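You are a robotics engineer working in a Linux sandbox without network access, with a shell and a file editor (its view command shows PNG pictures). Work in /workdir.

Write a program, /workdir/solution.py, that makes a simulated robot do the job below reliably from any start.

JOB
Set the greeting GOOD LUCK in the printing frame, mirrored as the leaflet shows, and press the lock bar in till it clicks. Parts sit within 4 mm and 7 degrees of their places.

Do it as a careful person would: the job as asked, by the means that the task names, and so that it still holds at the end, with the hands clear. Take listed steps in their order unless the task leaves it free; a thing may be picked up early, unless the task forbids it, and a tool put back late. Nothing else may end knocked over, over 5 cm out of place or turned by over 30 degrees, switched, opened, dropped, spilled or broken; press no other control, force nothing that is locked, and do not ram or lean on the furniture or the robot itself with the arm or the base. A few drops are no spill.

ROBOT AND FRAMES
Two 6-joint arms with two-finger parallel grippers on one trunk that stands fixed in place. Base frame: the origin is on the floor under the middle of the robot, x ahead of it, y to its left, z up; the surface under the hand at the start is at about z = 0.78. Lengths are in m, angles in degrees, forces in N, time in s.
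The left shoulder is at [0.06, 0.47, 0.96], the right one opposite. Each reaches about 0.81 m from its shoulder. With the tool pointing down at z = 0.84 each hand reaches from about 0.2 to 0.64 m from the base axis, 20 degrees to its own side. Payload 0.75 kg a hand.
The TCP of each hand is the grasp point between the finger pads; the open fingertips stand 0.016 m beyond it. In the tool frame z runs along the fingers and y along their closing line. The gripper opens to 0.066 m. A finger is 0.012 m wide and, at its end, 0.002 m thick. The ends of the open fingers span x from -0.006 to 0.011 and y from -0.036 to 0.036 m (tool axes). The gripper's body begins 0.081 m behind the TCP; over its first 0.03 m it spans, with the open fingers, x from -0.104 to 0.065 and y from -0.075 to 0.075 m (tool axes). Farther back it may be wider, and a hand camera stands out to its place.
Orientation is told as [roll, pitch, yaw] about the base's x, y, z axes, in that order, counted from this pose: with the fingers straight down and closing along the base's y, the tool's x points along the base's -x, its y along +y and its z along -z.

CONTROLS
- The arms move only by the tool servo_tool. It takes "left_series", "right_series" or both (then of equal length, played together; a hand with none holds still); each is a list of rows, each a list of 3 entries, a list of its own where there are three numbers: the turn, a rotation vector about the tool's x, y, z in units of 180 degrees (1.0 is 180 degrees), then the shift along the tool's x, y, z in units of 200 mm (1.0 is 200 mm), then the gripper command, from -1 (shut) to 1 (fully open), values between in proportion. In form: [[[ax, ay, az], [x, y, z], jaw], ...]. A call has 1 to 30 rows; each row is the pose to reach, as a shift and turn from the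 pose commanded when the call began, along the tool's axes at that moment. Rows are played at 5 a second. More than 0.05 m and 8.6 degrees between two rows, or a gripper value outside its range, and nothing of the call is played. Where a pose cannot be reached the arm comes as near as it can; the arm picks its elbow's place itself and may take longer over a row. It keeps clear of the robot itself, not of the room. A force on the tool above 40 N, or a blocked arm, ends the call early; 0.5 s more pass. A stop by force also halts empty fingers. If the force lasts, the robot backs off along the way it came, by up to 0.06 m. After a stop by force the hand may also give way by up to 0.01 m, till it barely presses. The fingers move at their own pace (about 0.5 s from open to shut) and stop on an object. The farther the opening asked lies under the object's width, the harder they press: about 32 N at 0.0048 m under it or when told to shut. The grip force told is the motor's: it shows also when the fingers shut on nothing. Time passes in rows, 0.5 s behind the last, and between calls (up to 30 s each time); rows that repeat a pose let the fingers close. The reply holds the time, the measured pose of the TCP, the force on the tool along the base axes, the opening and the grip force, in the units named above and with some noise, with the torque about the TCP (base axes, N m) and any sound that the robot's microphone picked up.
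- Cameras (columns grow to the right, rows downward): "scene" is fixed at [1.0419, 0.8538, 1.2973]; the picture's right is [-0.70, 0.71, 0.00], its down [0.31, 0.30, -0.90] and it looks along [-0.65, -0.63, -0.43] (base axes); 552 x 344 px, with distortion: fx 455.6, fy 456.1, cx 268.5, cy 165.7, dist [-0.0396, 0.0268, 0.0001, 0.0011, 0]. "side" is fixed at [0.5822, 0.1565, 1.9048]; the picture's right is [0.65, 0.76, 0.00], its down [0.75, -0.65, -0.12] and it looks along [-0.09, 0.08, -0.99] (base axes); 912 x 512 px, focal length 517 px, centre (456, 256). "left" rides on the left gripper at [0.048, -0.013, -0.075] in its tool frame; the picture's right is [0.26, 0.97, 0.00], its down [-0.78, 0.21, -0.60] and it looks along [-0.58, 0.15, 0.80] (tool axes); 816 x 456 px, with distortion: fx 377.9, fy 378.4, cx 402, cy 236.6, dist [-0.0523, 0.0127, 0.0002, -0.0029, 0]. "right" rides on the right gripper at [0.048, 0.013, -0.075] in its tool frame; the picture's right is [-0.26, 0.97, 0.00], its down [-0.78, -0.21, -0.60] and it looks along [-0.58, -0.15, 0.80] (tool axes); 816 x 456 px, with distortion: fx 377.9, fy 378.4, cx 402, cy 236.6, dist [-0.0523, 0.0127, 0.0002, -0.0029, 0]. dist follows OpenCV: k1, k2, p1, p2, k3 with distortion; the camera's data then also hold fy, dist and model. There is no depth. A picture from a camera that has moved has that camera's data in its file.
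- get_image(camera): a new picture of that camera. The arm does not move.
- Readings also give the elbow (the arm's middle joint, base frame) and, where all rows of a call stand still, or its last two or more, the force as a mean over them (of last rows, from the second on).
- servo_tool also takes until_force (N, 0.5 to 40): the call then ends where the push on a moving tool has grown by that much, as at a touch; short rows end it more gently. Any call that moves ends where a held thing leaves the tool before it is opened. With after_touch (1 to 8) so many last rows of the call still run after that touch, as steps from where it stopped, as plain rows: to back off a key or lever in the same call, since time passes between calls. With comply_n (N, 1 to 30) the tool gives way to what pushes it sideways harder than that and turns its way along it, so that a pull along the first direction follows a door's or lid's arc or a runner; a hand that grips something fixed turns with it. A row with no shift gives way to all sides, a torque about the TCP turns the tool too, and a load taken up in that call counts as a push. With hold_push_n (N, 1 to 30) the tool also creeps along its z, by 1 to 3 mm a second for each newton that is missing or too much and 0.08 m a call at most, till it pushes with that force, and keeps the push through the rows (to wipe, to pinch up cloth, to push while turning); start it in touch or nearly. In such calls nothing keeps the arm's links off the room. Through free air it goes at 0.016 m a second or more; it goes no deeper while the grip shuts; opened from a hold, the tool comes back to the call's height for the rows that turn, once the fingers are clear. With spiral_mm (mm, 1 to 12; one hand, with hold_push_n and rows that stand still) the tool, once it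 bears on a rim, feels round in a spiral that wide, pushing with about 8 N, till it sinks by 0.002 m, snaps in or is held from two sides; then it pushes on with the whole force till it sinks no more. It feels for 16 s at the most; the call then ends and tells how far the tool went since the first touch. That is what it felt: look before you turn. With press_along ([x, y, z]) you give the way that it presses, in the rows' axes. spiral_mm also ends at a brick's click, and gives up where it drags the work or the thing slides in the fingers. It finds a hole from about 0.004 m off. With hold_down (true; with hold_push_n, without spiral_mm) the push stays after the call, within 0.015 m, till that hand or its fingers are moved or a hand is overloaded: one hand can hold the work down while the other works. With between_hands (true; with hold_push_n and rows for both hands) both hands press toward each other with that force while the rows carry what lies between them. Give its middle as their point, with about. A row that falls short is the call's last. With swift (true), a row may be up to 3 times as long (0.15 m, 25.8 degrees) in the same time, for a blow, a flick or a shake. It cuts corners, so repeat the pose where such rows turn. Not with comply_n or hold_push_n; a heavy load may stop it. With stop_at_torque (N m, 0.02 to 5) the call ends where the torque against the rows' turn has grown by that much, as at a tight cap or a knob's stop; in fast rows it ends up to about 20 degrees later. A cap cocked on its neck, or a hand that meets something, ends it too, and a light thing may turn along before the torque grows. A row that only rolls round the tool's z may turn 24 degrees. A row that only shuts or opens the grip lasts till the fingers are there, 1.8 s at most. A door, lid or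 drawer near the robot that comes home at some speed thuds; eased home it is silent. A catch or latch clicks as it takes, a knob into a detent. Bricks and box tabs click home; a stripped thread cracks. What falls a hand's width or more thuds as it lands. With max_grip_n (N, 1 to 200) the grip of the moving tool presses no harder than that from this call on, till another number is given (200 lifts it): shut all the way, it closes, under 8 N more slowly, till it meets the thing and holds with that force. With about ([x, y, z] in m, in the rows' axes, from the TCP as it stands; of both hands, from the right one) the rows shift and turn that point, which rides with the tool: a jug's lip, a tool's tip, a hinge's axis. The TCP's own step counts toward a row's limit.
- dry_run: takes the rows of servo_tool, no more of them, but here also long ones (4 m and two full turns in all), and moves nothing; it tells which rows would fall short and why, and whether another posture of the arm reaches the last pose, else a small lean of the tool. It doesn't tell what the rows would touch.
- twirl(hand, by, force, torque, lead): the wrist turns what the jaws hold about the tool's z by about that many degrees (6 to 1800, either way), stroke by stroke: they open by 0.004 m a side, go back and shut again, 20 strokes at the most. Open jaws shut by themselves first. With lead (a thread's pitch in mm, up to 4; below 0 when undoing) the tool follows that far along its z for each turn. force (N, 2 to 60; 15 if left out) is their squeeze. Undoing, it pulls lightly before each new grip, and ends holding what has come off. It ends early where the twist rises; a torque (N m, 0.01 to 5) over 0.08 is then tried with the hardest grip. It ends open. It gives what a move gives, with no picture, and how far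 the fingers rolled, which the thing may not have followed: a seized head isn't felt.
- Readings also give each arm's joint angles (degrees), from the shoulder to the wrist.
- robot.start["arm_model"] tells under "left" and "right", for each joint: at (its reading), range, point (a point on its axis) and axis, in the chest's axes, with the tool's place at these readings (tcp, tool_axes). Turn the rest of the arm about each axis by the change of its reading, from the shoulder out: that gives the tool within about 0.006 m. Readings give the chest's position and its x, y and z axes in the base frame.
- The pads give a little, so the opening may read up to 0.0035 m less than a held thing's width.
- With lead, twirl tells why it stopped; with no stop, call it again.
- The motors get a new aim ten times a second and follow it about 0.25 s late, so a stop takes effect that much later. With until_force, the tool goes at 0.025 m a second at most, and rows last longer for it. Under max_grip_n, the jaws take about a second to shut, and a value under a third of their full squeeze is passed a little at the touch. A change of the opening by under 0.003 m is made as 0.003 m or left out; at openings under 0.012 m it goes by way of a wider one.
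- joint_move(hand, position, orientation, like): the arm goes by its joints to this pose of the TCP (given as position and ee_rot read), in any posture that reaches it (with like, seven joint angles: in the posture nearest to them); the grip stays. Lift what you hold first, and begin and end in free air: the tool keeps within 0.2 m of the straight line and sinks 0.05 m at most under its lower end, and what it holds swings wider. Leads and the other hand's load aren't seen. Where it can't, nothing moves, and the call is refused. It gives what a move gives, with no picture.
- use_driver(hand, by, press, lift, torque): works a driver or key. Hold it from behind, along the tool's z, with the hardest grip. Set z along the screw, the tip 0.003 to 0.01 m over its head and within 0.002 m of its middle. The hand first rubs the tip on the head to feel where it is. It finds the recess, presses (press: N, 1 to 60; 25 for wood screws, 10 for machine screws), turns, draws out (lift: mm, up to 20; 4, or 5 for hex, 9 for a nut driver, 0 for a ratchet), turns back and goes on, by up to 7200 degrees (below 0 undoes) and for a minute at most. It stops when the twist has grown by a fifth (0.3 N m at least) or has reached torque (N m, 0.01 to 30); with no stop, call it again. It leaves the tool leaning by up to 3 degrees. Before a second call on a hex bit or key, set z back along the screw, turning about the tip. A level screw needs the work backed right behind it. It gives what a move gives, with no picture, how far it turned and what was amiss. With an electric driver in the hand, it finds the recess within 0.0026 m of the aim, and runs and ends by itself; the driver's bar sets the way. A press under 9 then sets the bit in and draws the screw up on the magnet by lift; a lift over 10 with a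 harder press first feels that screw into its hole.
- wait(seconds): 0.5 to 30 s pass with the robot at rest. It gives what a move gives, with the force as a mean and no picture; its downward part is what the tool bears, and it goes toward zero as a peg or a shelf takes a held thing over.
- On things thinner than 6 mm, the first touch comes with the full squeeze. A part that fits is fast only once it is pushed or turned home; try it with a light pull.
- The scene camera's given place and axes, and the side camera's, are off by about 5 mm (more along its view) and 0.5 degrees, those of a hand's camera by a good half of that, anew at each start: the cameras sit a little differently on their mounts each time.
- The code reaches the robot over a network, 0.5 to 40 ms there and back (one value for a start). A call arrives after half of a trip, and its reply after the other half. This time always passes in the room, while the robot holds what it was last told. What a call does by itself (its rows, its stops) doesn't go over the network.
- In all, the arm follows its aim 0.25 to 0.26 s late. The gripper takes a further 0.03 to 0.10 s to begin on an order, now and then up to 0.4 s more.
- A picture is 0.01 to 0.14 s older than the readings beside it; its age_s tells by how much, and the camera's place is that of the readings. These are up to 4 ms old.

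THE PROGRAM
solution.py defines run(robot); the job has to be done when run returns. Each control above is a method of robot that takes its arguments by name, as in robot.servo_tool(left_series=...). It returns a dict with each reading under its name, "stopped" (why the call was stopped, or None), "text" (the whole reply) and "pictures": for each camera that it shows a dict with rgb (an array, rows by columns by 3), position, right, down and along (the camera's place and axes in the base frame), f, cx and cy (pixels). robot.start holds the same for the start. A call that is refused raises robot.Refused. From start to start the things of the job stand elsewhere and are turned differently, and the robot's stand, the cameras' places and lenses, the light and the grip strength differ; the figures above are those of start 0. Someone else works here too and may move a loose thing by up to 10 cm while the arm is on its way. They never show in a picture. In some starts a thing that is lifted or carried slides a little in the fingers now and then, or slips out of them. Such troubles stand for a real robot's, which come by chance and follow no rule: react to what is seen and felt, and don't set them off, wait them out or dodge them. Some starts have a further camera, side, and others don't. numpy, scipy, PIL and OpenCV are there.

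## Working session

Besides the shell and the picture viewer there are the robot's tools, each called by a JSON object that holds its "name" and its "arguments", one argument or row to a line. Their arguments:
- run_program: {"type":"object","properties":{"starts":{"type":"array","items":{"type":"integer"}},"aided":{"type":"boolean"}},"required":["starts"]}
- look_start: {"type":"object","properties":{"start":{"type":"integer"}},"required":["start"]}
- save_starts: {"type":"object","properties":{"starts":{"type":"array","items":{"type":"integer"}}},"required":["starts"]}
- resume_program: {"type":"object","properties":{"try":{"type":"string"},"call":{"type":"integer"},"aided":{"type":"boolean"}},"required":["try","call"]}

Start 0 reads:
time_s: 0.0
left_position: [0.3429, 0.0833, 1.0316]
left_ee_rot: [0.9, 0.6, -0.3]
left_force: [0.7, -0.8, 1.2]
left_torque: [0.02, 0.02, -0.01]
left_width: 0.066
left_finger_force: 0.0
left_joint angles: [53.8, 25.7, 0.0, 59.1, 0.0, 96.2, 53.5]
left_elbow: [0.1691, 0.3221, 1.2041]
right_position: [0.3187, -0.1524, 1.067]
right_ee_rot: [-0.6, 0.5, 0.2]
right_force: [0.0, -0.3, -0.3]
right_torque: [-0.02, -0.01, 0.01]
right_width: 0.066
right_finger_force: 0.0
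right_joint angles: [50.9, 10.5, 0.0, 75.1, 0.1, 95.2, 50.6]
right_elbow: [0.131, -0.3818, 1.2438]
chest position: [0.0001, 0.0, 0.9601]
chest axes: [[1.0, -0.0002, 0.0], [0.0002, 1.0, 0.0], [0.0, 0.0, 1.0]]
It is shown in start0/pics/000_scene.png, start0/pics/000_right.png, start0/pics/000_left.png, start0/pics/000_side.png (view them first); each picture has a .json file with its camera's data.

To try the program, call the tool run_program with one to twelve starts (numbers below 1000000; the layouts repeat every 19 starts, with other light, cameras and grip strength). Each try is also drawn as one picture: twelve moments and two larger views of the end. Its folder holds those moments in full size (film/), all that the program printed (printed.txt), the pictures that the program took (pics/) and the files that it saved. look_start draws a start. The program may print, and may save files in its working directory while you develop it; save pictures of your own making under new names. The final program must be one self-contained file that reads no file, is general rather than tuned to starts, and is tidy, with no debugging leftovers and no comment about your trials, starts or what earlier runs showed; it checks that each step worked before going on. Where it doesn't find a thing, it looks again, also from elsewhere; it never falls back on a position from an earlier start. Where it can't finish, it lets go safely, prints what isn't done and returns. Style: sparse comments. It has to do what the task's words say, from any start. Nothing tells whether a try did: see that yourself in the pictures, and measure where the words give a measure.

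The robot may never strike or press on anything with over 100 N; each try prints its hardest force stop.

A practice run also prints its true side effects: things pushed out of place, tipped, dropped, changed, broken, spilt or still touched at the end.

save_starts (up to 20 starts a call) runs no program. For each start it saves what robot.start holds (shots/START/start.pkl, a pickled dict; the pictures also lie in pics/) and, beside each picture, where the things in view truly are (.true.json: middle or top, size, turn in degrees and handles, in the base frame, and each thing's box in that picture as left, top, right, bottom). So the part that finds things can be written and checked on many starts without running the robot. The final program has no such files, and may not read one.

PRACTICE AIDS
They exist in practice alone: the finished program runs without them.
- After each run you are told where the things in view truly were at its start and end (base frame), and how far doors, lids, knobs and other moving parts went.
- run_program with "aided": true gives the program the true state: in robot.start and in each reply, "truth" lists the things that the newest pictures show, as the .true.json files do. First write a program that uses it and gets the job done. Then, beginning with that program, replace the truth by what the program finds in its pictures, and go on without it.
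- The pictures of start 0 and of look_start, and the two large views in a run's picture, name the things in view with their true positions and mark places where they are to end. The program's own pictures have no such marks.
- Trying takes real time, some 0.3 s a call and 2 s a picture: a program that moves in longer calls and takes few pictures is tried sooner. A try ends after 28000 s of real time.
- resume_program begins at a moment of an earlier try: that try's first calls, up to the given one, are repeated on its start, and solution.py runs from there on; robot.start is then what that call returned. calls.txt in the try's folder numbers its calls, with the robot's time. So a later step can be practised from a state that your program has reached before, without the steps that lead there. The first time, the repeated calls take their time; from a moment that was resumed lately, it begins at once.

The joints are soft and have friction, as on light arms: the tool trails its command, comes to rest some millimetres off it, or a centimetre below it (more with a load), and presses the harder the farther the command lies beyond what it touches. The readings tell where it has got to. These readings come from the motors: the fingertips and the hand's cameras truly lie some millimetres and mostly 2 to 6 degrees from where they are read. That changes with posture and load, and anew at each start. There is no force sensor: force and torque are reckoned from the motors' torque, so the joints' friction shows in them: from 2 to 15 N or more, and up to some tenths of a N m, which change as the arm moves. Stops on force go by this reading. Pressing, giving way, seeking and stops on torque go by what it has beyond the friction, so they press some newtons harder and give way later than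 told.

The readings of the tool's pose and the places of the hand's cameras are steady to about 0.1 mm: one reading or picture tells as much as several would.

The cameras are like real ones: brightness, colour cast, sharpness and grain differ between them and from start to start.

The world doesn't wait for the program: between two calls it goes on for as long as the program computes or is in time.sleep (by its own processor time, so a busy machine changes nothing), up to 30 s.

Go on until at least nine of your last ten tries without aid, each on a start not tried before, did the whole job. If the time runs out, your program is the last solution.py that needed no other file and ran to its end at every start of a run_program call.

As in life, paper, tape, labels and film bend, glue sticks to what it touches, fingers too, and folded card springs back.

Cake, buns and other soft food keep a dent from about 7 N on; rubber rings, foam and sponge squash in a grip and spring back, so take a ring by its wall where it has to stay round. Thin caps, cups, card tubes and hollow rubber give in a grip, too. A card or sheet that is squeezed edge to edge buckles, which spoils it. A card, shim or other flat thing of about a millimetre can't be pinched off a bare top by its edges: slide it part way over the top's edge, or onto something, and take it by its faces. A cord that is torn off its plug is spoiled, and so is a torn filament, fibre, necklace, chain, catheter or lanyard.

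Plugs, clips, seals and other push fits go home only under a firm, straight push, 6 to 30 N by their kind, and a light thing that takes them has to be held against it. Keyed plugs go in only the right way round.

```bash
cd /workdir; ls -laR . | head -50; cat start0/pics/*.json; nproc; free -g; python3 -c "import cv2, scipy, numpy; print(cv2.__version__, scipy.__version__, numpy.__version__)"; pip list 2>/dev/null
```

```text
.:
total 16
drwxr-xr-x  4 agent agent 4096 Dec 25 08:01 .
drwxr-xr-x 22 root  root  4096 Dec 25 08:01 ..
drwxr-xr-x  2 agent agent 4096 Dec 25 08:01 pics
drwxr-xr-x  3 agent agent 4096 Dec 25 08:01 start0

./pics:
total 8
drwxr-xr-x 2 agent agent 4096 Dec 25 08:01 .
drwxr-xr-x 4 agent agent 4096 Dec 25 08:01 ..

./start0:
total 12
drwxr-xr-x 3 agent agent 4096 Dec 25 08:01 .
drwxr-xr-x 4 agent agent 4096 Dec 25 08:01 ..
drwxr-xr-x 2 agent agent 4096 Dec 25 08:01 pics

./start0/pics:
total 2152
drwxr-xr-x 2 agent agent   4096 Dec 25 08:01 .
drwxr-xr-x 3 agent agent   4096 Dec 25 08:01 ..
-rw-r--r-- 1 agent agent    276 Jan  1  1970 000_left.json
-rw-r--r-- 1 agent agent 537131 Jan  1  1970 000_left.png
-rw-r--r-- 1 agent agent    278 Jan  1  1970 000_right.json
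-rw-r--r-- 1 agent agent 543265 Jan  1  1970 000_right.png
-rw-r--r-- 1 agent agent    272 Jan  1  1970 000_scene.json
-rw-r--r-- 1 agent agent 320921 Jan  1  1970 000_scene.png
-rw-r--r-- 1 agent agent    197 Jan  1  1970 000_side.json
-rw-r--r-- 1 agent agent 766591 Jan  1  1970 000_side.png
{"position": [0.2959, 0.0697, 1.1057], "right": [-0.2509, 0.9679, 0.0175], "down": [0.7831, 0.1923, 0.5915], "along": [0.5691, 0.1621, -0.8061], "f": 377.9, "cx": 402.0, "cy": 236.6, "fy": 378.4, "dist": [-0.0523, 0.0127, 0.0002, -0.0029, 0], "model": "radial", "age_s": 0.05}{"position": [0.2711, -0.1386, 1.1431], "right": [0.2529, 0.9674, -0.013], "down": [0.7824, -0.1965, 0.591], "along": [0.5692, -0.1596, -0.8066], "f": 377.9, "cx": 402.0, "cy": 236.6, "fy": 378.4, "dist": [-0.0523, 0.0127, 0.0002, -0.0029, 0], "model": "radial", "age_s": 0.053}{"position": [1.0419, 0.8538, 1.2973], "right": [-0.6992, 0.7149, 0.0], "down": [0.3067, 0.3, -0.9033], "along": [-0.6458, -0.6316, -0.429], "f": 455.6, "cx": 268.5, "cy": 165.7, "fy": 456.1, "dist": [-0.0396, 0.0268, 0.0001, 0.0011, 0], "model": "radial", "age_s": 0.109}{"position": [0.5822, 0.1565, 1.9048], "right": [0.6528, 0.7575, 0.0], "down": [0.7523, -0.6483, -0.1171], "along": [-0.0887, 0.0765, -0.9931], "f": 517.2, "cx": 456.0, "cy": 256.0, "age_s": 0.048}2
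               total        used        free      shared  buff/cache   available
Mem:               3           0           3           0           0           3
Swap:              0           0           0
4.12.0 1.16.1 2.3.5
```

View /workdir/start0/pics/000_scene.png

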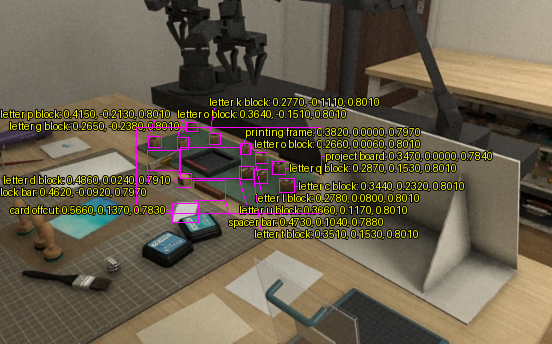

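View /workdir/start0/pics/000_right.png

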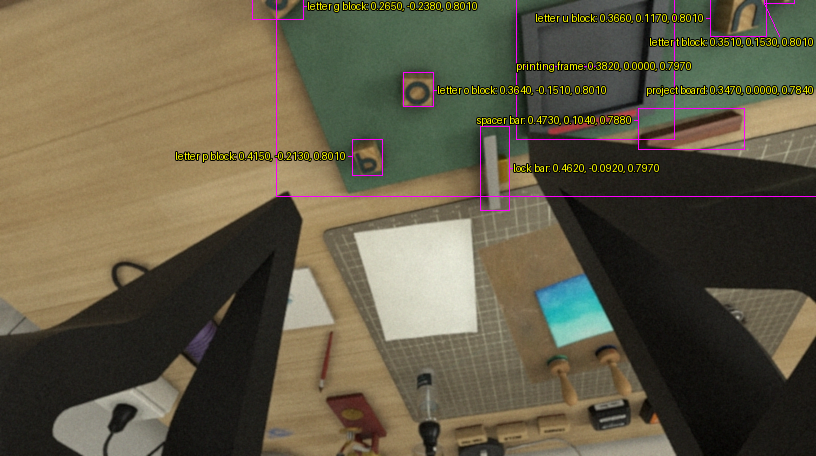

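View /workdir/start0/pics/000_left.png

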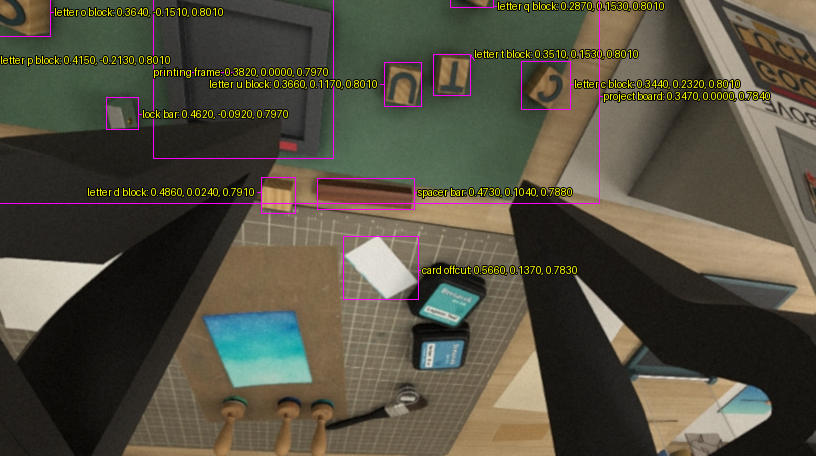

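View /workdir/start0/pics/000_side.png

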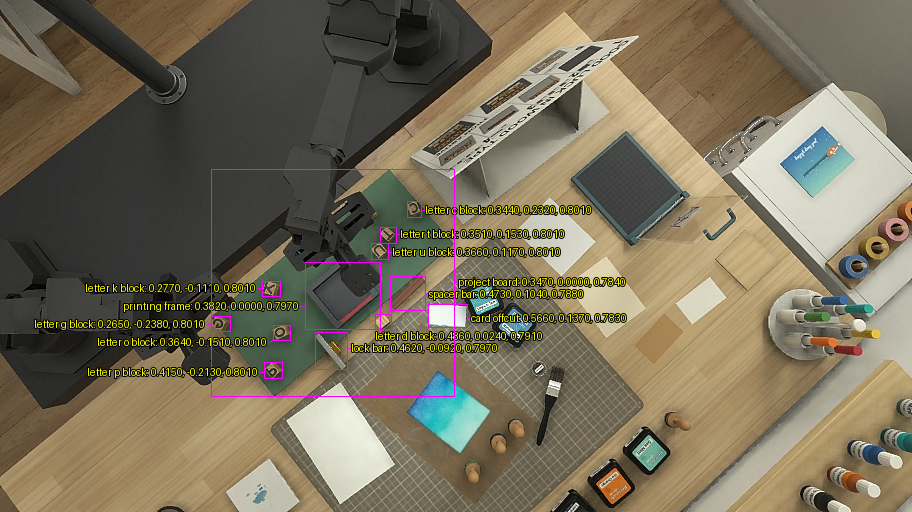

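{"name": "save_starts", "arguments": {
  "starts": [0,1,2,3,4,5,6,7,8,9,10,11,12,13,14,15,16,17,18]
}}

```text
shots/0: start.pkl, pics/000_scene.true.json, pics/000_right.true.json, pics/000_left.true.json, pics/000_side.true.json
shots/1: start.pkl, pics/000_scene.true.json, pics/000_right.true.json, pics/000_left.true.json, pics/000_side.true.json
shots/2: start.pkl, pics/000_scene.true.json, pics/000_right.true.json, pics/000_left.true.json, pics/000_side.true.json
shots/3: start.pkl, pics/000_scene.true.json, pics/000_right.true.json, pics/000_left.true.json, pics/000_side.true.json
shots/4: start.pkl, pics/000_scene.true.json, pics/000_right.true.json, pics/000_left.true.json, pics/000_side.true.json
shots/5: start.pkl, pics/000_scene.true.json, pics/000_right.true.json, pics/000_left.true.json, pics/000_side.true.json
shots/6: start.pkl, pics/000_scene.true.json, pics/000_right.true.json, pics/000_left.true.json, pics/000_side.true.json
shots/7: start.pkl, pics/000_scene.true.json, pics/000_right.true.json, pics/000_left.true.json, pics/000_side.true.json
shots/8: start.pkl, pics/000_scene.true.json, pics/000_right.true.json, pics/000_left.true.json, pics/000_side.true.json
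shots/9: start.pkl, pics/000_scene.true.json, pics/000_right.true.json, pics/000_left.true.json, pics/000_side.true.json
shots/10: start.pkl, pics/000_scene.true.json, pics/000_right.true.json, pics/000_left.true.json, pics/000_side.true.json
shots/11: start.pkl, pics/000_scene.true.json, pics/000_right.true.json, pics/000_left.true.json, pics/000_side.true.json
shots/12: start.pkl, pics/000_scene.true.json, pics/000_right.true.json, pics/000_left.true.json, pics/000_side.true.json
shots/13: start.pkl, pics/000_scene.true.json, pics/000_right.true.json, pics/000_left.true.json, pics/000_side.true.json
shots/14: start.pkl, pics/000_scene.true.json, pics/000_right.true.json, pics/000_left.true.json, pics/000_side.true.json
shots/15: start.pkl, pics/000_scene.true.json, pics/000_right.true.json, pics/000_left.true.json, pics/000_side.true.json
shots/16: start.pkl, pics/000_scene.true.json, pics/000_right.true.json, pics/000_left.true.json, pics/000_side.true.json
shots/17: start.pkl, pics/000_scene.true.json, pics/000_right.true.json, pics/000_left.true.json, pics/000_side.true.json
shots/18: start.pkl, pics/000_scene.true.json, pics/000_right.true.json, pics/000_left.true.json, pics/000_side.true.json
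```

```bash
cd /workdir; ls -R shots/0 shots/1; cat shots/0/pics/000_side.true.json; echo; python3 -c "
import pickle
d=pickle.load(open('shots/0/start.pkl','rb'))
for k,v in d.items():
    if k=='pictures':
        for c,p in v.items(): print(c,{a:(b.shape if hasattr(b,'shape') else b) for a,b in p.items()})
    else: print(k,':',v)
"
```

```text
shots/0:
pics
start.pkl

shots/0/pics:
000_left.json
000_left.png
000_left.true.json
000_right.json
000_right.png
000_right.true.json
000_scene.json
000_scene.png
000_scene.true.json
000_side.json
000_side.png
000_side.true.json

shots/1:
pics
start.pkl

shots/1/pics:
000_left.json
000_left.png
000_left.true.json
000_right.json
000_right.png
000_right.true.json
000_scene.json
000_scene.png
000_scene.true.json
000_side.json
000_side.png
000_side.true.json
{"time_s": 0.0, "things": [{"name": "printing frame", "centre": [0.382, 0.0, 0.797], "size": [0.115, 0.11, 0.016], "yaw": -90.0, "tilt": 0, "foot_top_z": [0.789, 0.805], "box": [305, 262, 380, 329]}, {"name": "letter g block", "centre": [0.265, -0.238, 0.801], "size": [0.022, 0.025, 0.023], "yaw": 112.0, "tilt": 0, "foot_top_z": [0.789, 0.812], "box": [211, 316, 230, 331]}, {"name": "letter o block", "centre": [0.364, -0.151, 0.801], "size": [0.023, 0.025, 0.023], "yaw": 165.0, "tilt": 0, "foot_top_z": [0.789, 0.812], "box": [273, 325, 290, 340]}, {"name": "letter o block", "centre": [0.266, 0.006, 0.801], "size": [0.023, 0.025, 0.023], "yaw": 129.0, "tilt": 0, "foot_top_z": [0.789, 0.812]}, {"name": "letter d block", "centre": [0.486, 0.024, 0.791], "size": [0.022, 0.025, 0.023], "yaw": 0.0, "tilt": 90, "foot_top_z": [0.78, 0.801], "box": [375, 314, 391, 329]}, {"name": "letter l block", "centre": [0.278, 0.08, 0.801], "size": [0.02, 0.025, 0.023], "yaw": -152.0, "tilt": 0,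 "foot_top_z": [0.789, 0.812]}, {"name": "letter u block", "centre": [0.366, 0.117, 0.801], "size": [0.024, 0.025, 0.023], "yaw": -89.0, "tilt": 0, "foot_top_z": [0.789, 0.812], "box": [371, 243, 388, 259]}, {"name": "letter c block", "centre": [0.344, 0.232, 0.801], "size": [0.022, 0.025, 0.023], "yaw": 72.0, "tilt": 0, "foot_top_z": [0.789, 0.812], "box": [407, 201, 421, 217]}, {"name": "letter k block", "centre": [0.277, -0.111, 0.801], "size": [0.025, 0.025, 0.023], "yaw": -147.0, "tilt": 0, "foot_top_z": [0.789, 0.812], "box": [262, 281, 280, 296]}, {"name": "spacer bar", "centre": [0.473, 0.104, 0.788], "size": [0.09, 0.016, 0.016], "yaw": 93.0, "tilt": 90, "foot_top_z": [0.78, 0.796], "box": [390, 276, 425, 310]}, {"name": "lock bar", "centre": [0.462, -0.092, 0.797], "size": [0.09, 0.018, 0.022], "yaw": 178.0, "tilt": 90, "foot_top_z": [0.783, 0.812], "box": [315, 332, 347, 369]}, {"name": "letter t block", "centre": [0.351, 0.153, 0.801], "size": [0.021, 0.025, 0.023], "yaw": -83.0, "tilt": 0, "foot_top_z": [0.789, 0.812], "box": [380, 227, 396, 243]}, {"name": "letter q block", "centre": [0.287, 0.153, 0.801], "size": [0.024, 0.025, 0.023], "yaw": -98.0, "tilt": 0, "foot_top_z": [0.789, 0.812]}, {"name": "project board", "centre": [0.347, 0.0, 0.784], "size": [0.5, 0.22, 0.009], "yaw": -90.0, "tilt": 0, "foot_top_z": [0.78, 0.789], "box": [211, 169, 454, 396]}, {"name": "letter p block", "centre": [0.415, -0.213, 0.801], "size": [0.02, 0.025, 0.023], "yaw": -88.0, "tilt": 0, "foot_top_z": [0.789, 0.812], "box": [264, 362, 282, 378]}, {"name": "card offcut", "centre": [0.566, 0.137, 0.783], "corners": [[0.61, 0.15, 0.783], [0.578, 0.181, 0.783], [0.522, 0.125, 0.783], [0.554, 0.093, 0.783]], "top_z": 0.783, "own_corners": [[0.578, 0.181, 0.783], [0.522, 0.125, 0.783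], [0.554, 0.093, 0.783], [0.61, 0.15, 0.783]], "lies_open": 1.0, "box": [428, 304, 467, 327]}]}
stopped : None
text : time_s: 0.0
left_position: [0.3429, 0.0833, 1.0316]
left_ee_rot: [0.9, 0.6, -0.3]
left_force: [0.7, -0.8, 1.2]
left_torque: [0.02, 0.02, -0.01]
left_width: 0.066
left_finger_force: 0.0
left_joint angles: [53.8, 25.7, 0.0, 59.1, 0.0, 96.2, 53.5]
left_elbow: [0.1691, 0.3221, 1.2041]
right_position: [0.3187, -0.1524, 1.067]
right_ee_rot: [-0.6, 0.5, 0.2]
right_force: [0.0, -0.3, -0.3]
right_torque: [-0.02, -0.01, 0.01]
right_width: 0.066
right_finger_force: 0.0
right_joint angles: [50.9, 10.5, 0.0, 75.1, 0.1, 95.2, 50.6]
right_elbow: [0.131, -0.3818, 1.2438]
chest position: [0.0001, 0.0, 0.9601]
chest axes: [[1.0, -0.0002, 0.0], [0.0002, 1.0, 0.0], [0.0, 0.0, 1.0]]
time_s : 0.0
left_position : [0.3429, 0.0833, 1.0316]
left_ee_rot : [0.9, 0.6, -0.3]
left_force : [0.7, -0.8, 1.2]
left_torque : [0.02, 0.02, -0.01]
left_width : 0.066
left_finger_force : 0.0
left_joint angles : [53.8, 25.7, 0.0, 59.1, 0.0, 96.2, 53.5]
left_elbow : [0.1691, 0.3221, 1.2041]
right_position : [0.3187, -0.1524, 1.067]
right_ee_rot : [-0.6, 0.5, 0.2]
right_force : [0.0, -0.3, -0.3]
right_torque : [-0.02, -0.01, 0.01]
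right_width : 0.066
right_finger_force : 0.0
right_joint angles : [50.9, 10.5, 0.0, 75.1, 0.1, 95.2, 50.6]
right_elbow : [0.131, -0.3818, 1.2438]
chest position : [0.0001, 0.0, 0.9601]
chest axes : [[1.0, -0.0002, 0.0], [0.0002, 1.0, 0.0], [0.0, 0.0, 1.0]]
scene {'position': (3,), 'right': (3,), 'down': (3,), 'along': (3,), 'f': 455.6, 'cx': 268.5, 'cy': 165.7, 'fy': 456.1, 'dist': (5,), 'model': 'radial', 'age_s': 0.109, 'rgb': (344, 552, 3)}
right {'position': (3,), 'right': (3,), 'down': (3,), 'along': (3,), 'f': 377.9, 'cx': 402.0, 'cy': 236.6, 'fy': 378.4, 'dist': (5,), 'model': 'radial', 'age_s': 0.053, 'rgb': (456, 816, 3)}
left {'position': (3,), 'right': (3,), 'down': (3,), 'along': (3,), 'f': 377.9, 'cx': 402.0, 'cy': 236.6, 'fy': 378.4, 'dist': (5,), 'model': 'radial', 'age_s': 0.05, 'rgb': (456, 816, 3)}
side {'position': (3,), 'right': (3,), 'down': (3,), 'along': (3,), 'f': 517.2, 'cx': 456.0, 'cy': 256.0, 'age_s': 0.048, 'rgb': (512, 912, 3)}
arm_model : {'left': {'at': [53.84, 25.72, 0.0, 59.13, -0.04, 96.21, 53.53], 'range': [[-175.0, 175.0], [-104.0, 70.0], [0.0, 0.0], [2.0, 178.0], [-175.0, 175.0], [-105.0, 126.0], [-175.0, 175.0]], 'point': [[0.06, 0.47, -0.048], [0.06, 0.47, 0.0], [0.06, 0.47, 0.0], [0.1685, 0.3216, 0.2444], [0.286, 0.1607, 0.2624], [0.3448, 0.0803, 0.2713], [0.3437, 0.0819, 0.1666]], 'axis': [[0.0, 0.0, -1.0], [0.8074, 0.59, 0.0], [0.0, 0.0, 0.0], [0.8074, 0.59, 0.0], [-0.5877, 0.8041, -0.0897], [0.8073, 0.5901, 0.0007], [0.0103, -0.0154, 0.9998]], 'slides': [False, False, False, False, False, False, False], 'tcp': [0.3428, 0.0834, 0.0716], 'tool_axes': [[-0.9999, 0.0045, 0.0096], [0.0047, 0.9999, 0.0153], [-0.0095, 0.0154, -0.9998]]}, 'right': {'at': [50.85, 10.52, 0.0, 75.13, 0.05, 95.18, 50.6], 'range': [[-175.0, 175.0], [-104.0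, 70.0], [0.0, 0.0], [2.0, 178.0], [-175.0, 175.0], [-105.0, 126.0], [-175.0, 175.0]], 'point': [[0.06, -0.47, -0.0481], [0.06, -0.47, 0.0], [0.06, -0.47, 0.0], [0.1316, -0.3821, 0.2841], [0.2575, -0.2275, 0.2992], [0.3204, -0.1501, 0.3068], [0.3194, -0.1513, 0.2021]], 'axis': [[0.0, 0.0, 1.0], [-0.7755, 0.6313, 0.0], [0.0, 0.0, 0.0], [-0.7755, 0.6313, 0.0], [0.6295, 0.7733, 0.0757], [-0.7755, 0.6313, 0.0009], [-0.01, -0.0108, -0.9999]], 'slides': [False, False, False, False, False, False, False], 'tcp': [0.3185, -0.1523, 0.1071], 'tool_axes': [[-1.0, -0.0036, 0.0092], [-0.0037, 0.9999, -0.0107], [-0.0092, -0.0107, -0.9999]]}}
```

```bash
cd /workdir; cat > dump.py <<'E'
import json,glob,pickle,sys
for s in range(19):
    th={}
    for f in sorted(glob.glob(f'shots/{s}/pics/*.true.json')):
        for t in json.load(open(f))['things']:
            th[(t['name'],tuple(t['centre']))]=t
    d=pickle.load(open(f'shots/{s}/start.pkl','rb'))
    print('START',s,list(d['pictures'].keys()),d['left_position'],d['right_position'],d['chest position'], d['arm_model']['left']['point'][1])
    for k,t in sorted(th.items()):
        print('   ',t['name'],t['centre'],t.get('size'),t.get('yaw'),t.get('tilt'),t.get('foot_top_z'))
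E
python3 dump.py | head -150
```

```text
START 0 ['scene', 'right', 'left', 'side'] [0.3429, 0.0833, 1.0316] [0.3187, -0.1524, 1.067] [0.0001, 0.0, 0.9601] [0.06, 0.47, 0.0]
    card offcut [0.566, 0.137, 0.783] None None None None
    letter c block [0.344, 0.232, 0.801] [0.022, 0.025, 0.023] 72.0 0 [0.789, 0.812]
    letter d block [0.486, 0.024, 0.791] [0.022, 0.025, 0.023] 0.0 90 [0.78, 0.801]
    letter g block [0.265, -0.238, 0.801] [0.022, 0.025, 0.023] 112.0 0 [0.789, 0.812]
    letter k block [0.277, -0.111, 0.801] [0.025, 0.025, 0.023] -147.0 0 [0.789, 0.812]
    letter l block [0.278, 0.08, 0.801] [0.02, 0.025, 0.023] -152.0 0 [0.789, 0.812]
    letter o block [0.266, 0.006, 0.801] [0.023, 0.025, 0.023] 129.0 0 [0.789, 0.812]
    letter o block [0.364, -0.151, 0.801] [0.023, 0.025, 0.023] 165.0 0 [0.789, 0.812]
    letter p block [0.415, -0.213, 0.801] [0.02, 0.025, 0.023] -88.0 0 [0.789, 0.812]
    letter q block [0.287, 0.153, 0.801] [0.024, 0.025, 0.023] -98.0 0 [0.789, 0.812]
    letter t block [0.351, 0.153, 0.801] [0.021, 0.025, 0.023] -83.0 0 [0.789, 0.812]
    letter u block [0.366, 0.117, 0.801] [0.024, 0.025, 0.023] -89.0 0 [0.789, 0.812]
    lock bar [0.462, -0.092, 0.797] [0.09, 0.018, 0.022] 178.0 90 [0.783, 0.812]
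    printing frame [0.382, 0.0, 0.797] [0.115, 0.11, 0.016] -90.0 0 [0.789, 0.805]
    project board [0.347, 0.0, 0.784] [0.5, 0.22, 0.009] -90.0 0 [0.78, 0.789]
    spacer bar [0.473, 0.104, 0.788] [0.09, 0.016, 0.016] 93.0 90 [0.78, 0.796]
START 1 ['scene', 'right', 'left', 'side'] [0.3243, 0.1396, 1.0005] [0.319, -0.1507, 1.0518] [0.0, 0.0001, 0.9599] [0.06, 0.47, 0.0]
    card offcut [0.616, 0.137, 0.783] None None None None
    letter c block [0.311, 0.069, 0.801] [0.022, 0.025, 0.023] -16.0 0 [0.789, 0.812]
    letter d block [0.486, -0.282, 0.791] [0.022, 0.025, 0.023] -75.0 90 [0.78, 0.801]
    letter g block [0.518, -0.166, 0.797] [0.022, 0.025, 0.023] 122.0 24 [0.779, 0.815]
    letter k block [0.314, -0.089, 0.801] [0.025, 0.025, 0.023] -42.0 0 [0.789, 0.812]
    letter l block [0.327, 0.278, 0.79] [0.02, 0.025, 0.023] 64.0 90 [0.78, 0.799]
    letter o block [0.313, 0.01, 0.801] [0.023, 0.025, 0.023] -39.0 0 [0.789, 0.812]
    letter o block [0.38, 0.215, 0.801] [0.023, 0.025, 0.023] 51.0 0 [0.789, 0.812]
    letter p block [0.465, -0.213, 0.801] [0.02, 0.025, 0.023] -88.0 0 [0.789, 0.812]
    letter q block [0.337, 0.153, 0.801] [0.024, 0.025, 0.023] -98.0 0 [0.789, 0.812]
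    letter t block [0.401, 0.153, 0.801] [0.021, 0.025, 0.023] -83.0 0 [0.789, 0.812]
    letter u block [0.449, 0.149, 0.801] [0.024, 0.025, 0.023] 67.0 0 [0.789, 0.812]
    lock bar [0.422, -0.096, 0.798] [0.09, 0.018, 0.022] -1.0 90 [0.789, 0.807]
    printing frame [0.432, 0.0, 0.797] [0.115, 0.11, 0.016] -90.0 0 [0.789, 0.805]
    project board [0.397, 0.0, 0.784] [0.5, 0.22, 0.009] -90.0 0 [0.78, 0.789]
    spacer bar [0.355, 0.112, 0.797] [0.09, 0.016, 0.016] -3.0 0 [0.789, 0.805]
START 2 ['scene', 'right', 'left', 'side'] [0.3313, 0.1209, 1.0003] [0.3704, -0.1921, 1.0322] [0.0, 0.0002, 0.9599] [0.06, 0.47, 0.0]
    card offcut [0.666, 0.187, 0.783] None None None None
    letter c block [0.563, 0.253, 0.797] [0.022, 0.025, 0.023] 134.0 24 [0.779, 0.814]
    letter d block [0.463, -0.132, 0.801] [0.022, 0.025, 0.023] 86.0 0 [0.789, 0.812]
    letter g block [0.583, -0.124, 0.793] [0.022, 0.025, 0.023] 103.0 90 [0.78, 0.805]
    letter k block [0.373, -0.014, 0.801] [0.025, 0.025, 0.023] -71.0 0 [0.789, 0.812]
    letter l block [0.496, 0.122, 0.801] [0.02, 0.025, 0.023] -101.0 0 [0.789, 0.812]
    letter o block [0.412, 0.147, 0.801] [0.023, 0.025, 0.023] -107.0 0 [0.789, 0.812]
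    letter o block [0.538, 0.112, 0.801] [0.023, 0.025, 0.023] 107.0 0 [0.789, 0.812]
    letter p block [0.508, -0.177, 0.801] [0.02, 0.025, 0.023] -88.0 0 [0.789, 0.812]
    letter q block [0.382, 0.19, 0.801] [0.024, 0.025, 0.023] -98.0 0 [0.789, 0.812]
    letter t block [0.446, 0.19, 0.801] [0.021, 0.025, 0.023] -83.0 0 [0.789, 0.812]
    letter u block [0.47, 0.251, 0.801] [0.024, 0.025, 0.023] 120.0 0 [0.789, 0.812]
    lock bar [0.433, -0.177, 0.798] [0.09, 0.018, 0.022] 168.0 90 [0.789, 0.807]
    printing frame [0.475, -0.008, 0.797] [0.115, 0.11, 0.016] 113.0 0 [0.789, 0.805]
    project board [0.441, 0.037, 0.784] [0.5, 0.22, 0.009] -90.0 0 [0.78, 0.789]
    spacer bar [0.369, 0.099, 0.797] [0.09, 0.016, 0.016] -88.0 0 [0.789, 0.805]
START 3 ['scene', 'right', 'left', 'side'] [0.3369, 0.1052, 1.0198] [0.3664, -0.1982, 1.0004] [0.0002, 0.0002, 0.96] [0.06, 0.47, 0.0]
    card offcut [0.666, 0.187, 0.783] None None None None
    letter c block [0.492, 0.247, 0.801] [0.022, 0.025, 0.023] -146.0 0 [0.789, 0.812]
    letter d block [0.376, -0.02, 0.801] [0.022, 0.025, 0.023] -116.0 0 [0.789, 0.812]
    letter g block [0.556, -0.056, 0.801] [0.022, 0.025, 0.023] 6.0 0 [0.789, 0.812]
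    letter k block [0.384, -0.143, 0.801] [0.025, 0.025, 0.023] 168.0 0 [0.789, 0.812]
    letter l block [0.318, 0.164, 0.79] [0.02, 0.025, 0.023] 143.0 90 [0.78, 0.799]
    letter o block [0.342, -0.139, 0.801] [0.023, 0.025, 0.023] 102.0 0 [0.789, 0.812]
    letter o block [0.383, 0.24, 0.801] [0.023, 0.025, 0.023] -124.0 0 [0.789, 0.812]
    letter p block [0.516, -0.182, 0.801] [0.02, 0.025, 0.023] -89.0 0 [0.789, 0.812]
    letter q block [0.395, 0.187, 0.801] [0.024, 0.025, 0.023] -99.0 0 [0.789, 0.812]
    letter t block [0.459, 0.185, 0.801] [0.021, 0.025, 0.023] -84.0 0 [0.789, 0.812]
    letter u block [0.586, 0.026, 0.792] [0.024, 0.025, 0.023] -9.0 90 [0.78, 0.803]
    lock bar [0.433, -0.187, 0.798] [0.09, 0.018, 0.022] 166.0 90 [0.789, 0.807]
    printing frame [0.487, 0.032, 0.797] [0.115, 0.11, 0.016] -91.0 0 [0.789, 0.805]
    project board [0.452, 0.033, 0.784] [0.5, 0.22, 0.009] -91.0 0 [0.78, 0.789]
    spacer bar [0.381, 0.096, 0.797] [0.09, 0.016, 0.016] -89.0 0 [0.789, 0.805]
START 4 ['scene', 'right', 'left', 'side'] [0.3738, 0.1843, 1.001] [0.2709, -0.0982, 1.0604] [-0.0, 0.0, 0.96] [0.06, 0.47, 0.0]
    card offcut [0.566, 0.237, 0.783] None None None None
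    letter c block [0.258, 0.142, 0.801] [0.022, 0.025, 0.023] 25.0 0 [0.789, 0.812]
    letter d block [0.262, -0.148, 0.801] [0.022, 0.025, 0.023] -32.0 0 [0.789, 0.812]
    letter g block [0.33, -0.156, 0.801] [0.022, 0.025, 0.023] 40.0 0 [0.789, 0.812]
    letter k block [0.366, -0.078, 0.801] [0.025, 0.025, 0.023] -115.0 0 [0.789, 0.812]
    letter l block [0.26, 0.264, 0.801] [0.02, 0.025, 0.023] 92.0 0 [0.789, 0.812]
    letter o block [0.35, -0.002, 0.801] [0.023, 0.025, 0.023] 65.0 0 [0.789, 0.812]
    letter o block [0.39, 0.29, 0.801] [0.023, 0.025, 0.023] 28.0 0 [0.789, 0.812]
    letter p block [0.41, -0.125, 0.801] [0.02, 0.025, 0.023] -92.0 0 [0.789, 0.812]
    letter q block [0.307, 0.249, 0.801] [0.024, 0.025, 0.023] -102.0 0 [0.789, 0.812]
    letter t block [0.37, 0.244, 0.801] [0.021, 0.025, 0.023] -87.0 0 [0.789, 0.812]
    letter u block [0.436, 0.03, 0.801] [0.024, 0.025, 0.023] -37.0 0 [0.789, 0.812]
    lock bar [0.304, 0.091, 0.798] [0.09, 0.018, 0.022] 96.0 90 [0.789, 0.807]
    printing frame [0.46, 0.135, 0.797] [0.115, 0.11, 0.016] -18.0 0 [0.789, 0.805]
    project board [0.356, 0.092, 0.784] [0.5, 0.22, 0.009] -94.0 0 [0.78, 0.789]
    spacer bar [0.3, 0.196, 0.797] [0.09, 0.016, 0.016] -25.0 0 [0.789, 0.805]
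START 5 ['scene', 'right', 'left', 'side'] [0.345, 0.072, 1.0306] [0.3152, -0.1595, 1.0766] [0.0001, 0.0001, 0.96] [0.06, 0.47, 0.0]
    card offcut [0.666, 0.087, 0.783] None None None None
    letter c block [0.58, 0.174, 0.793] [0.022, 0.025, 0.023] -109.0 90 [0.78, 0.805]
    letter d block [0.572, 0.06, 0.796] [0.022, 0.025, 0.023] -119.0 30 [0.779, 0.812]
    letter g block [0.585, -0.277, 0.793] [0.022, 0.025, 0.023] -80.0 90 [0.78, 0.805]
    letter k block [0.516, 0.039, 0.801] [0.025, 0.025, 0.023] 85.0 0 [0.789, 0.812]
    letter l block [0.44, 0.196, 0.801] [0.02, 0.025, 0.023] 94.0 0 [0.789, 0.812]
    letter o block [0.402, -0.27, 0.801] [0.023, 0.025, 0.023] -119.0 0 [0.789, 0.812]
    letter o block [0.477, 0.06, 0.801] [0.023, 0.025, 0.023] -175.0 0 [0.789, 0.812]
    letter p block [0.515, -0.263, 0.801] [0.02, 0.025, 0.023] -88.0 0 [0.789, 0.812]
    letter q block [0.387, 0.103, 0.801] [0.024, 0.025, 0.023] -98.0 0 [0.789, 0.812]
    letter t block [0.451, 0.103, 0.801] [0.021, 0.025, 0.023] -83.0 0 [0.789, 0.812]
    letter u block [0.54, 0.115, 0.801] [0.024, 0.025, 0.023] 121.0 0 [0.789, 0.812]
    lock bar [0.346, -0.123, 0.798] [0.09, 0.018, 0.022] -111.0 90 [0.789, 0.807]
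    printing frame [0.511, -0.089, 0.797] [0.115, 0.11, 0.016] -48.0 0 [0.789, 0.805]
    project board [0.447, -0.05, 0.784] [0.5, 0.22, 0.009] -90.0 0 [0.78, 0.789]
    spacer bar [0.387, -0.009, 0.797] [0.09, 0.016, 0.016] 70.0 0 [0.789, 0.805]
START 6 ['scene', 'right', 'left', 'side'] [0.3259, 0.1348, 1.0008] [0.2721, -0.0945, 1.0568] [0.0001, -0.0002, 0.96] [0.06, 0.47, 0.0]
    card offcut [0.616, 0.187, 0.783] None None None None
    letter c block [0.359, 0.292, 0.801] [0.022, 0.025, 0.023] -22.0 0 [0.789, 0.812]
    letter d block [0.468, 0.124, 0.801] [0.022, 0.025, 0.023] 24.0 0 [0.789, 0.812]
    letter g block [0.474, -0.222, 0.791] [0.022, 0.025, 0.023] 148.0 90 [0.78, 0.802]
    letter k block [0.472, -0.102, 0.801] [0.025, 0.025, 0.023] 148.0 0 [0.789, 0.812]
    letter l block [0.298, 0.26, 0.801] [0.02, 0.025, 0.023] 71.0 0 [0.789, 0.812]
    letter o block [0.305, -0.037, 0.801] [0.023, 0.025, 0.023] 75.0 0 [0.789, 0.812]
    letter o block [0.408, 0.272, 0.801] [0.023, 0.025, 0.023] 115.0 0 [0.789, 0.812]
    letter p block [0.463, -0.155, 0.801] [0.02, 0.025, 0.023] -88.0 0 [0.789, 0.812]
    letter q block [0.337, 0.212, 0.801] [0.024, 0.025, 0.023] -98.0 0 [0.789, 0.812]
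    letter t block [0.401, 0.212, 0.801] [0.021, 0.025, 0.023] -83.0 0 [0.789, 0.812]
    letter u block [0.421, 0.151, 0.801] [0.024, 0.025, 0.023] 103.0 0 [0.789, 0.812]
    lock bar [0.319, -0.195, 0.797] [0.09, 0.018, 0.022] 139.0 80 [0.78, 0.815]
    printing frame [0.413, 0.021, 0.797] [0.115, 0.11, 0.016] 5.0 0 [0.789, 0.805]
    project board [0.396, 0.059, 0.784] [0.5, 0.22, 0.009] -90.0 0 [0.78, 0.789]
    spacer bar [0.33, 0.138, 0.797] [0.09, 0.016, 0.016] -68.0 0 [0.789, 0.805]
START 7 ['scene', 'right', 'left', 'side'] [0.2691, 0.1062, 1.0609] [0.3772, -0.177, 1.0002] [0.0002, -0.0, 0.96] [0.06, 0.47, 0.0]
    letter c block [0.335, 0.302, 0.801] [0.022, 0.025, 0.023] -62.0 0 [0.789, 0.812]
    letter d block [0.451, -0.034, 0.801] [0.022, 0.025, 0.023] 91.0 0 [0.789, 0.812]
    letter g block [0.367, -0.055, 0.801] [0.022, 0.025, 0.023] 110.0 0 [0.789, 0.812]
    letter k block [0.293, -0.141, 0.801] [0.025, 0.025, 0.023] 53.0 0 [0.789, 0.812]
    letter l block [0.254, 0.28, 0.801] [0.02, 0.025, 0.023] -5.0 0 [0.789, 0.812]
    letter o block [0.439, 0.156, 0.801] [0.023, 0.025, 0.023] -159.0 0 [0.789, 0.812]
    letter o block [0.452, -0.096, 0.801] [0.023, 0.025, 0.023] -90.0 0 [0.789, 0.812]
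    letter p block [0.419, -0.156, 0.801] [0.02, 0.025, 0.023] -88.0 0 [0.789, 0.812]
    letter q block [0.289, 0.209, 0.801] [0.024, 0.025, 0.023] -98.0 0 [0.789, 0.812]
    letter t block [0.353, 0.209, 0.801] [0.021, 0.025, 0.023] -83.0 0 [0.789, 0.812]
    letter u block [0.256, 0.166, 0.801] [0.024, 0.025, 0.023] 75.0 0 [0.789, 0.812]
    lock bar [0.29, 0.047, 0.798] [0.09, 0.018, 0.022] 89.0 90 [0.789, 0.807]
    palette tile [0.6, -0.295, 0.783] [0.11, 0.11, 0.007] -93.0 0 [0.78, 0.787]
    printing frame [0.385, 0.056, 0.797] [0.115, 0.11, 0.016] -90.0 0 [0.789, 0.805]
    project board [0.35, 0.056, 0.784] [0.5, 0.22, 0.009] -90.0 0 [0.78, 0.789]
    spacer bar [0.458, 0.25, 0.797] [0.09, 0.016, 0.016] 98.0 0 [0.789, 0.805]
START 8 ['scene', 'right', 'left', 'side'] [0.287, -0.0211, 0.9988] [0.348, -0.3718, 1.0241] [0.0001, -0.0, 0.9599] [0.06, 0.47, 0.0]
    card offcut [0.616, 0.037, 0.783] None None None None
    letter c block [0.477, -0.204, 0.801] [0.022, 0.025, 0.023] -153.0 0 [0.789, 0.812]
    letter d block [0.38, -0.001, 0.801] [0.022, 0.025, 0.023] -155.0 0 [0.789, 0.812]
    letter g block [0.414, -0.148, 0.801] [0.022, 0.025, 0.023] 132.0 0 [0.789, 0.812]
    letter k block [0.353, -0.367, 0.795] [0.025, 0.025, 0.023] -164.0 24 [0.78, 0.811]
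    letter l block [0.42, -0.053, 0.801] [0.02, 0.025, 0.023] -3.0 0 [0.789, 0.812]
    letter o block [0.435, 0.107, 0.801] [0.023, 0.025, 0.023] 88.0 0 [0.789, 0.812]
    letter o block [0.522, -0.335, 0.795] [0.023, 0.025, 0.023] 91.0 23 [0.78, 0.811]
    letter p block [0.465, -0.313, 0.801] [0.02, 0.025, 0.023] -88.0 0 [0.789, 0.812]
    letter q block [0.337, 0.053, 0.801] [0.024, 0.025, 0.023] -98.0 0 [0.789, 0.812]
    letter t block [0.401, 0.053, 0.801] [0.021, 0.025, 0.023] -83.0 0 [0.789, 0.812]
    letter u block [0.431, -0.204, 0.801] [0.024, 0.025, 0.023] -50.0 0 [0.789, 0.812]
    lock bar [0.296, -0.217, 0.798] [0.09, 0.018, 0.022] -76.0 90 [0.789, 0.807]Traceback (most recent call last):
  File "/workdir/dump.py", line 10, in <module>
    print('   ',t['name'],t['centre'],t.get('size'),t.get('yaw'),t.get('tilt'),t.get('foot_top_z'))
    ~~~~~^^^^^^^^^^^^^^^^^^^^^^^^^^^^^^^^^^^^^^^^^^^^^^^^^^^^^^^^^^^^^^^^^^^^^^^^^^^^^^^^^^^^^^^^^^
BrokenPipeError: [Errno 32] Broken pipe
```

```bash
cd /workdir; python3 -c "
import cv2,numpy as np
ims=[cv2.imread(f'shots/{s}/pics/000_scene.png') for s in range(19)]
print([i.shape for i in ims])
ims=[cv2.resize(i,(552,344)) for i in ims]+[np.zeros((344,552,3),np.uint8)]
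cv2.imwrite('pics/scenes_a.png',np.vstack([np.hstack(ims[r*3:r*3+3]) for r in range(3)]))
cv2.imwrite('pics/scenes_b.png',np.vstack([np.hstack(ims[9+r*3:9+r*3+3]) for r in range(3)]))
"
```

```text
[(344, 552, 3), (344, 552, 3), (344, 552, 3), (344, 552, 3), (344, 552, 3), (344, 552, 3), (344, 552, 3), (344, 552, 3), (344, 552, 3), (344, 552, 3), (344, 552, 3), (344, 552, 3), (344, 552, 3), (344, 552, 3), (344, 552, 3), (344, 552, 3), (344, 552, 3), (344, 552, 3), (344, 552, 3)]
```

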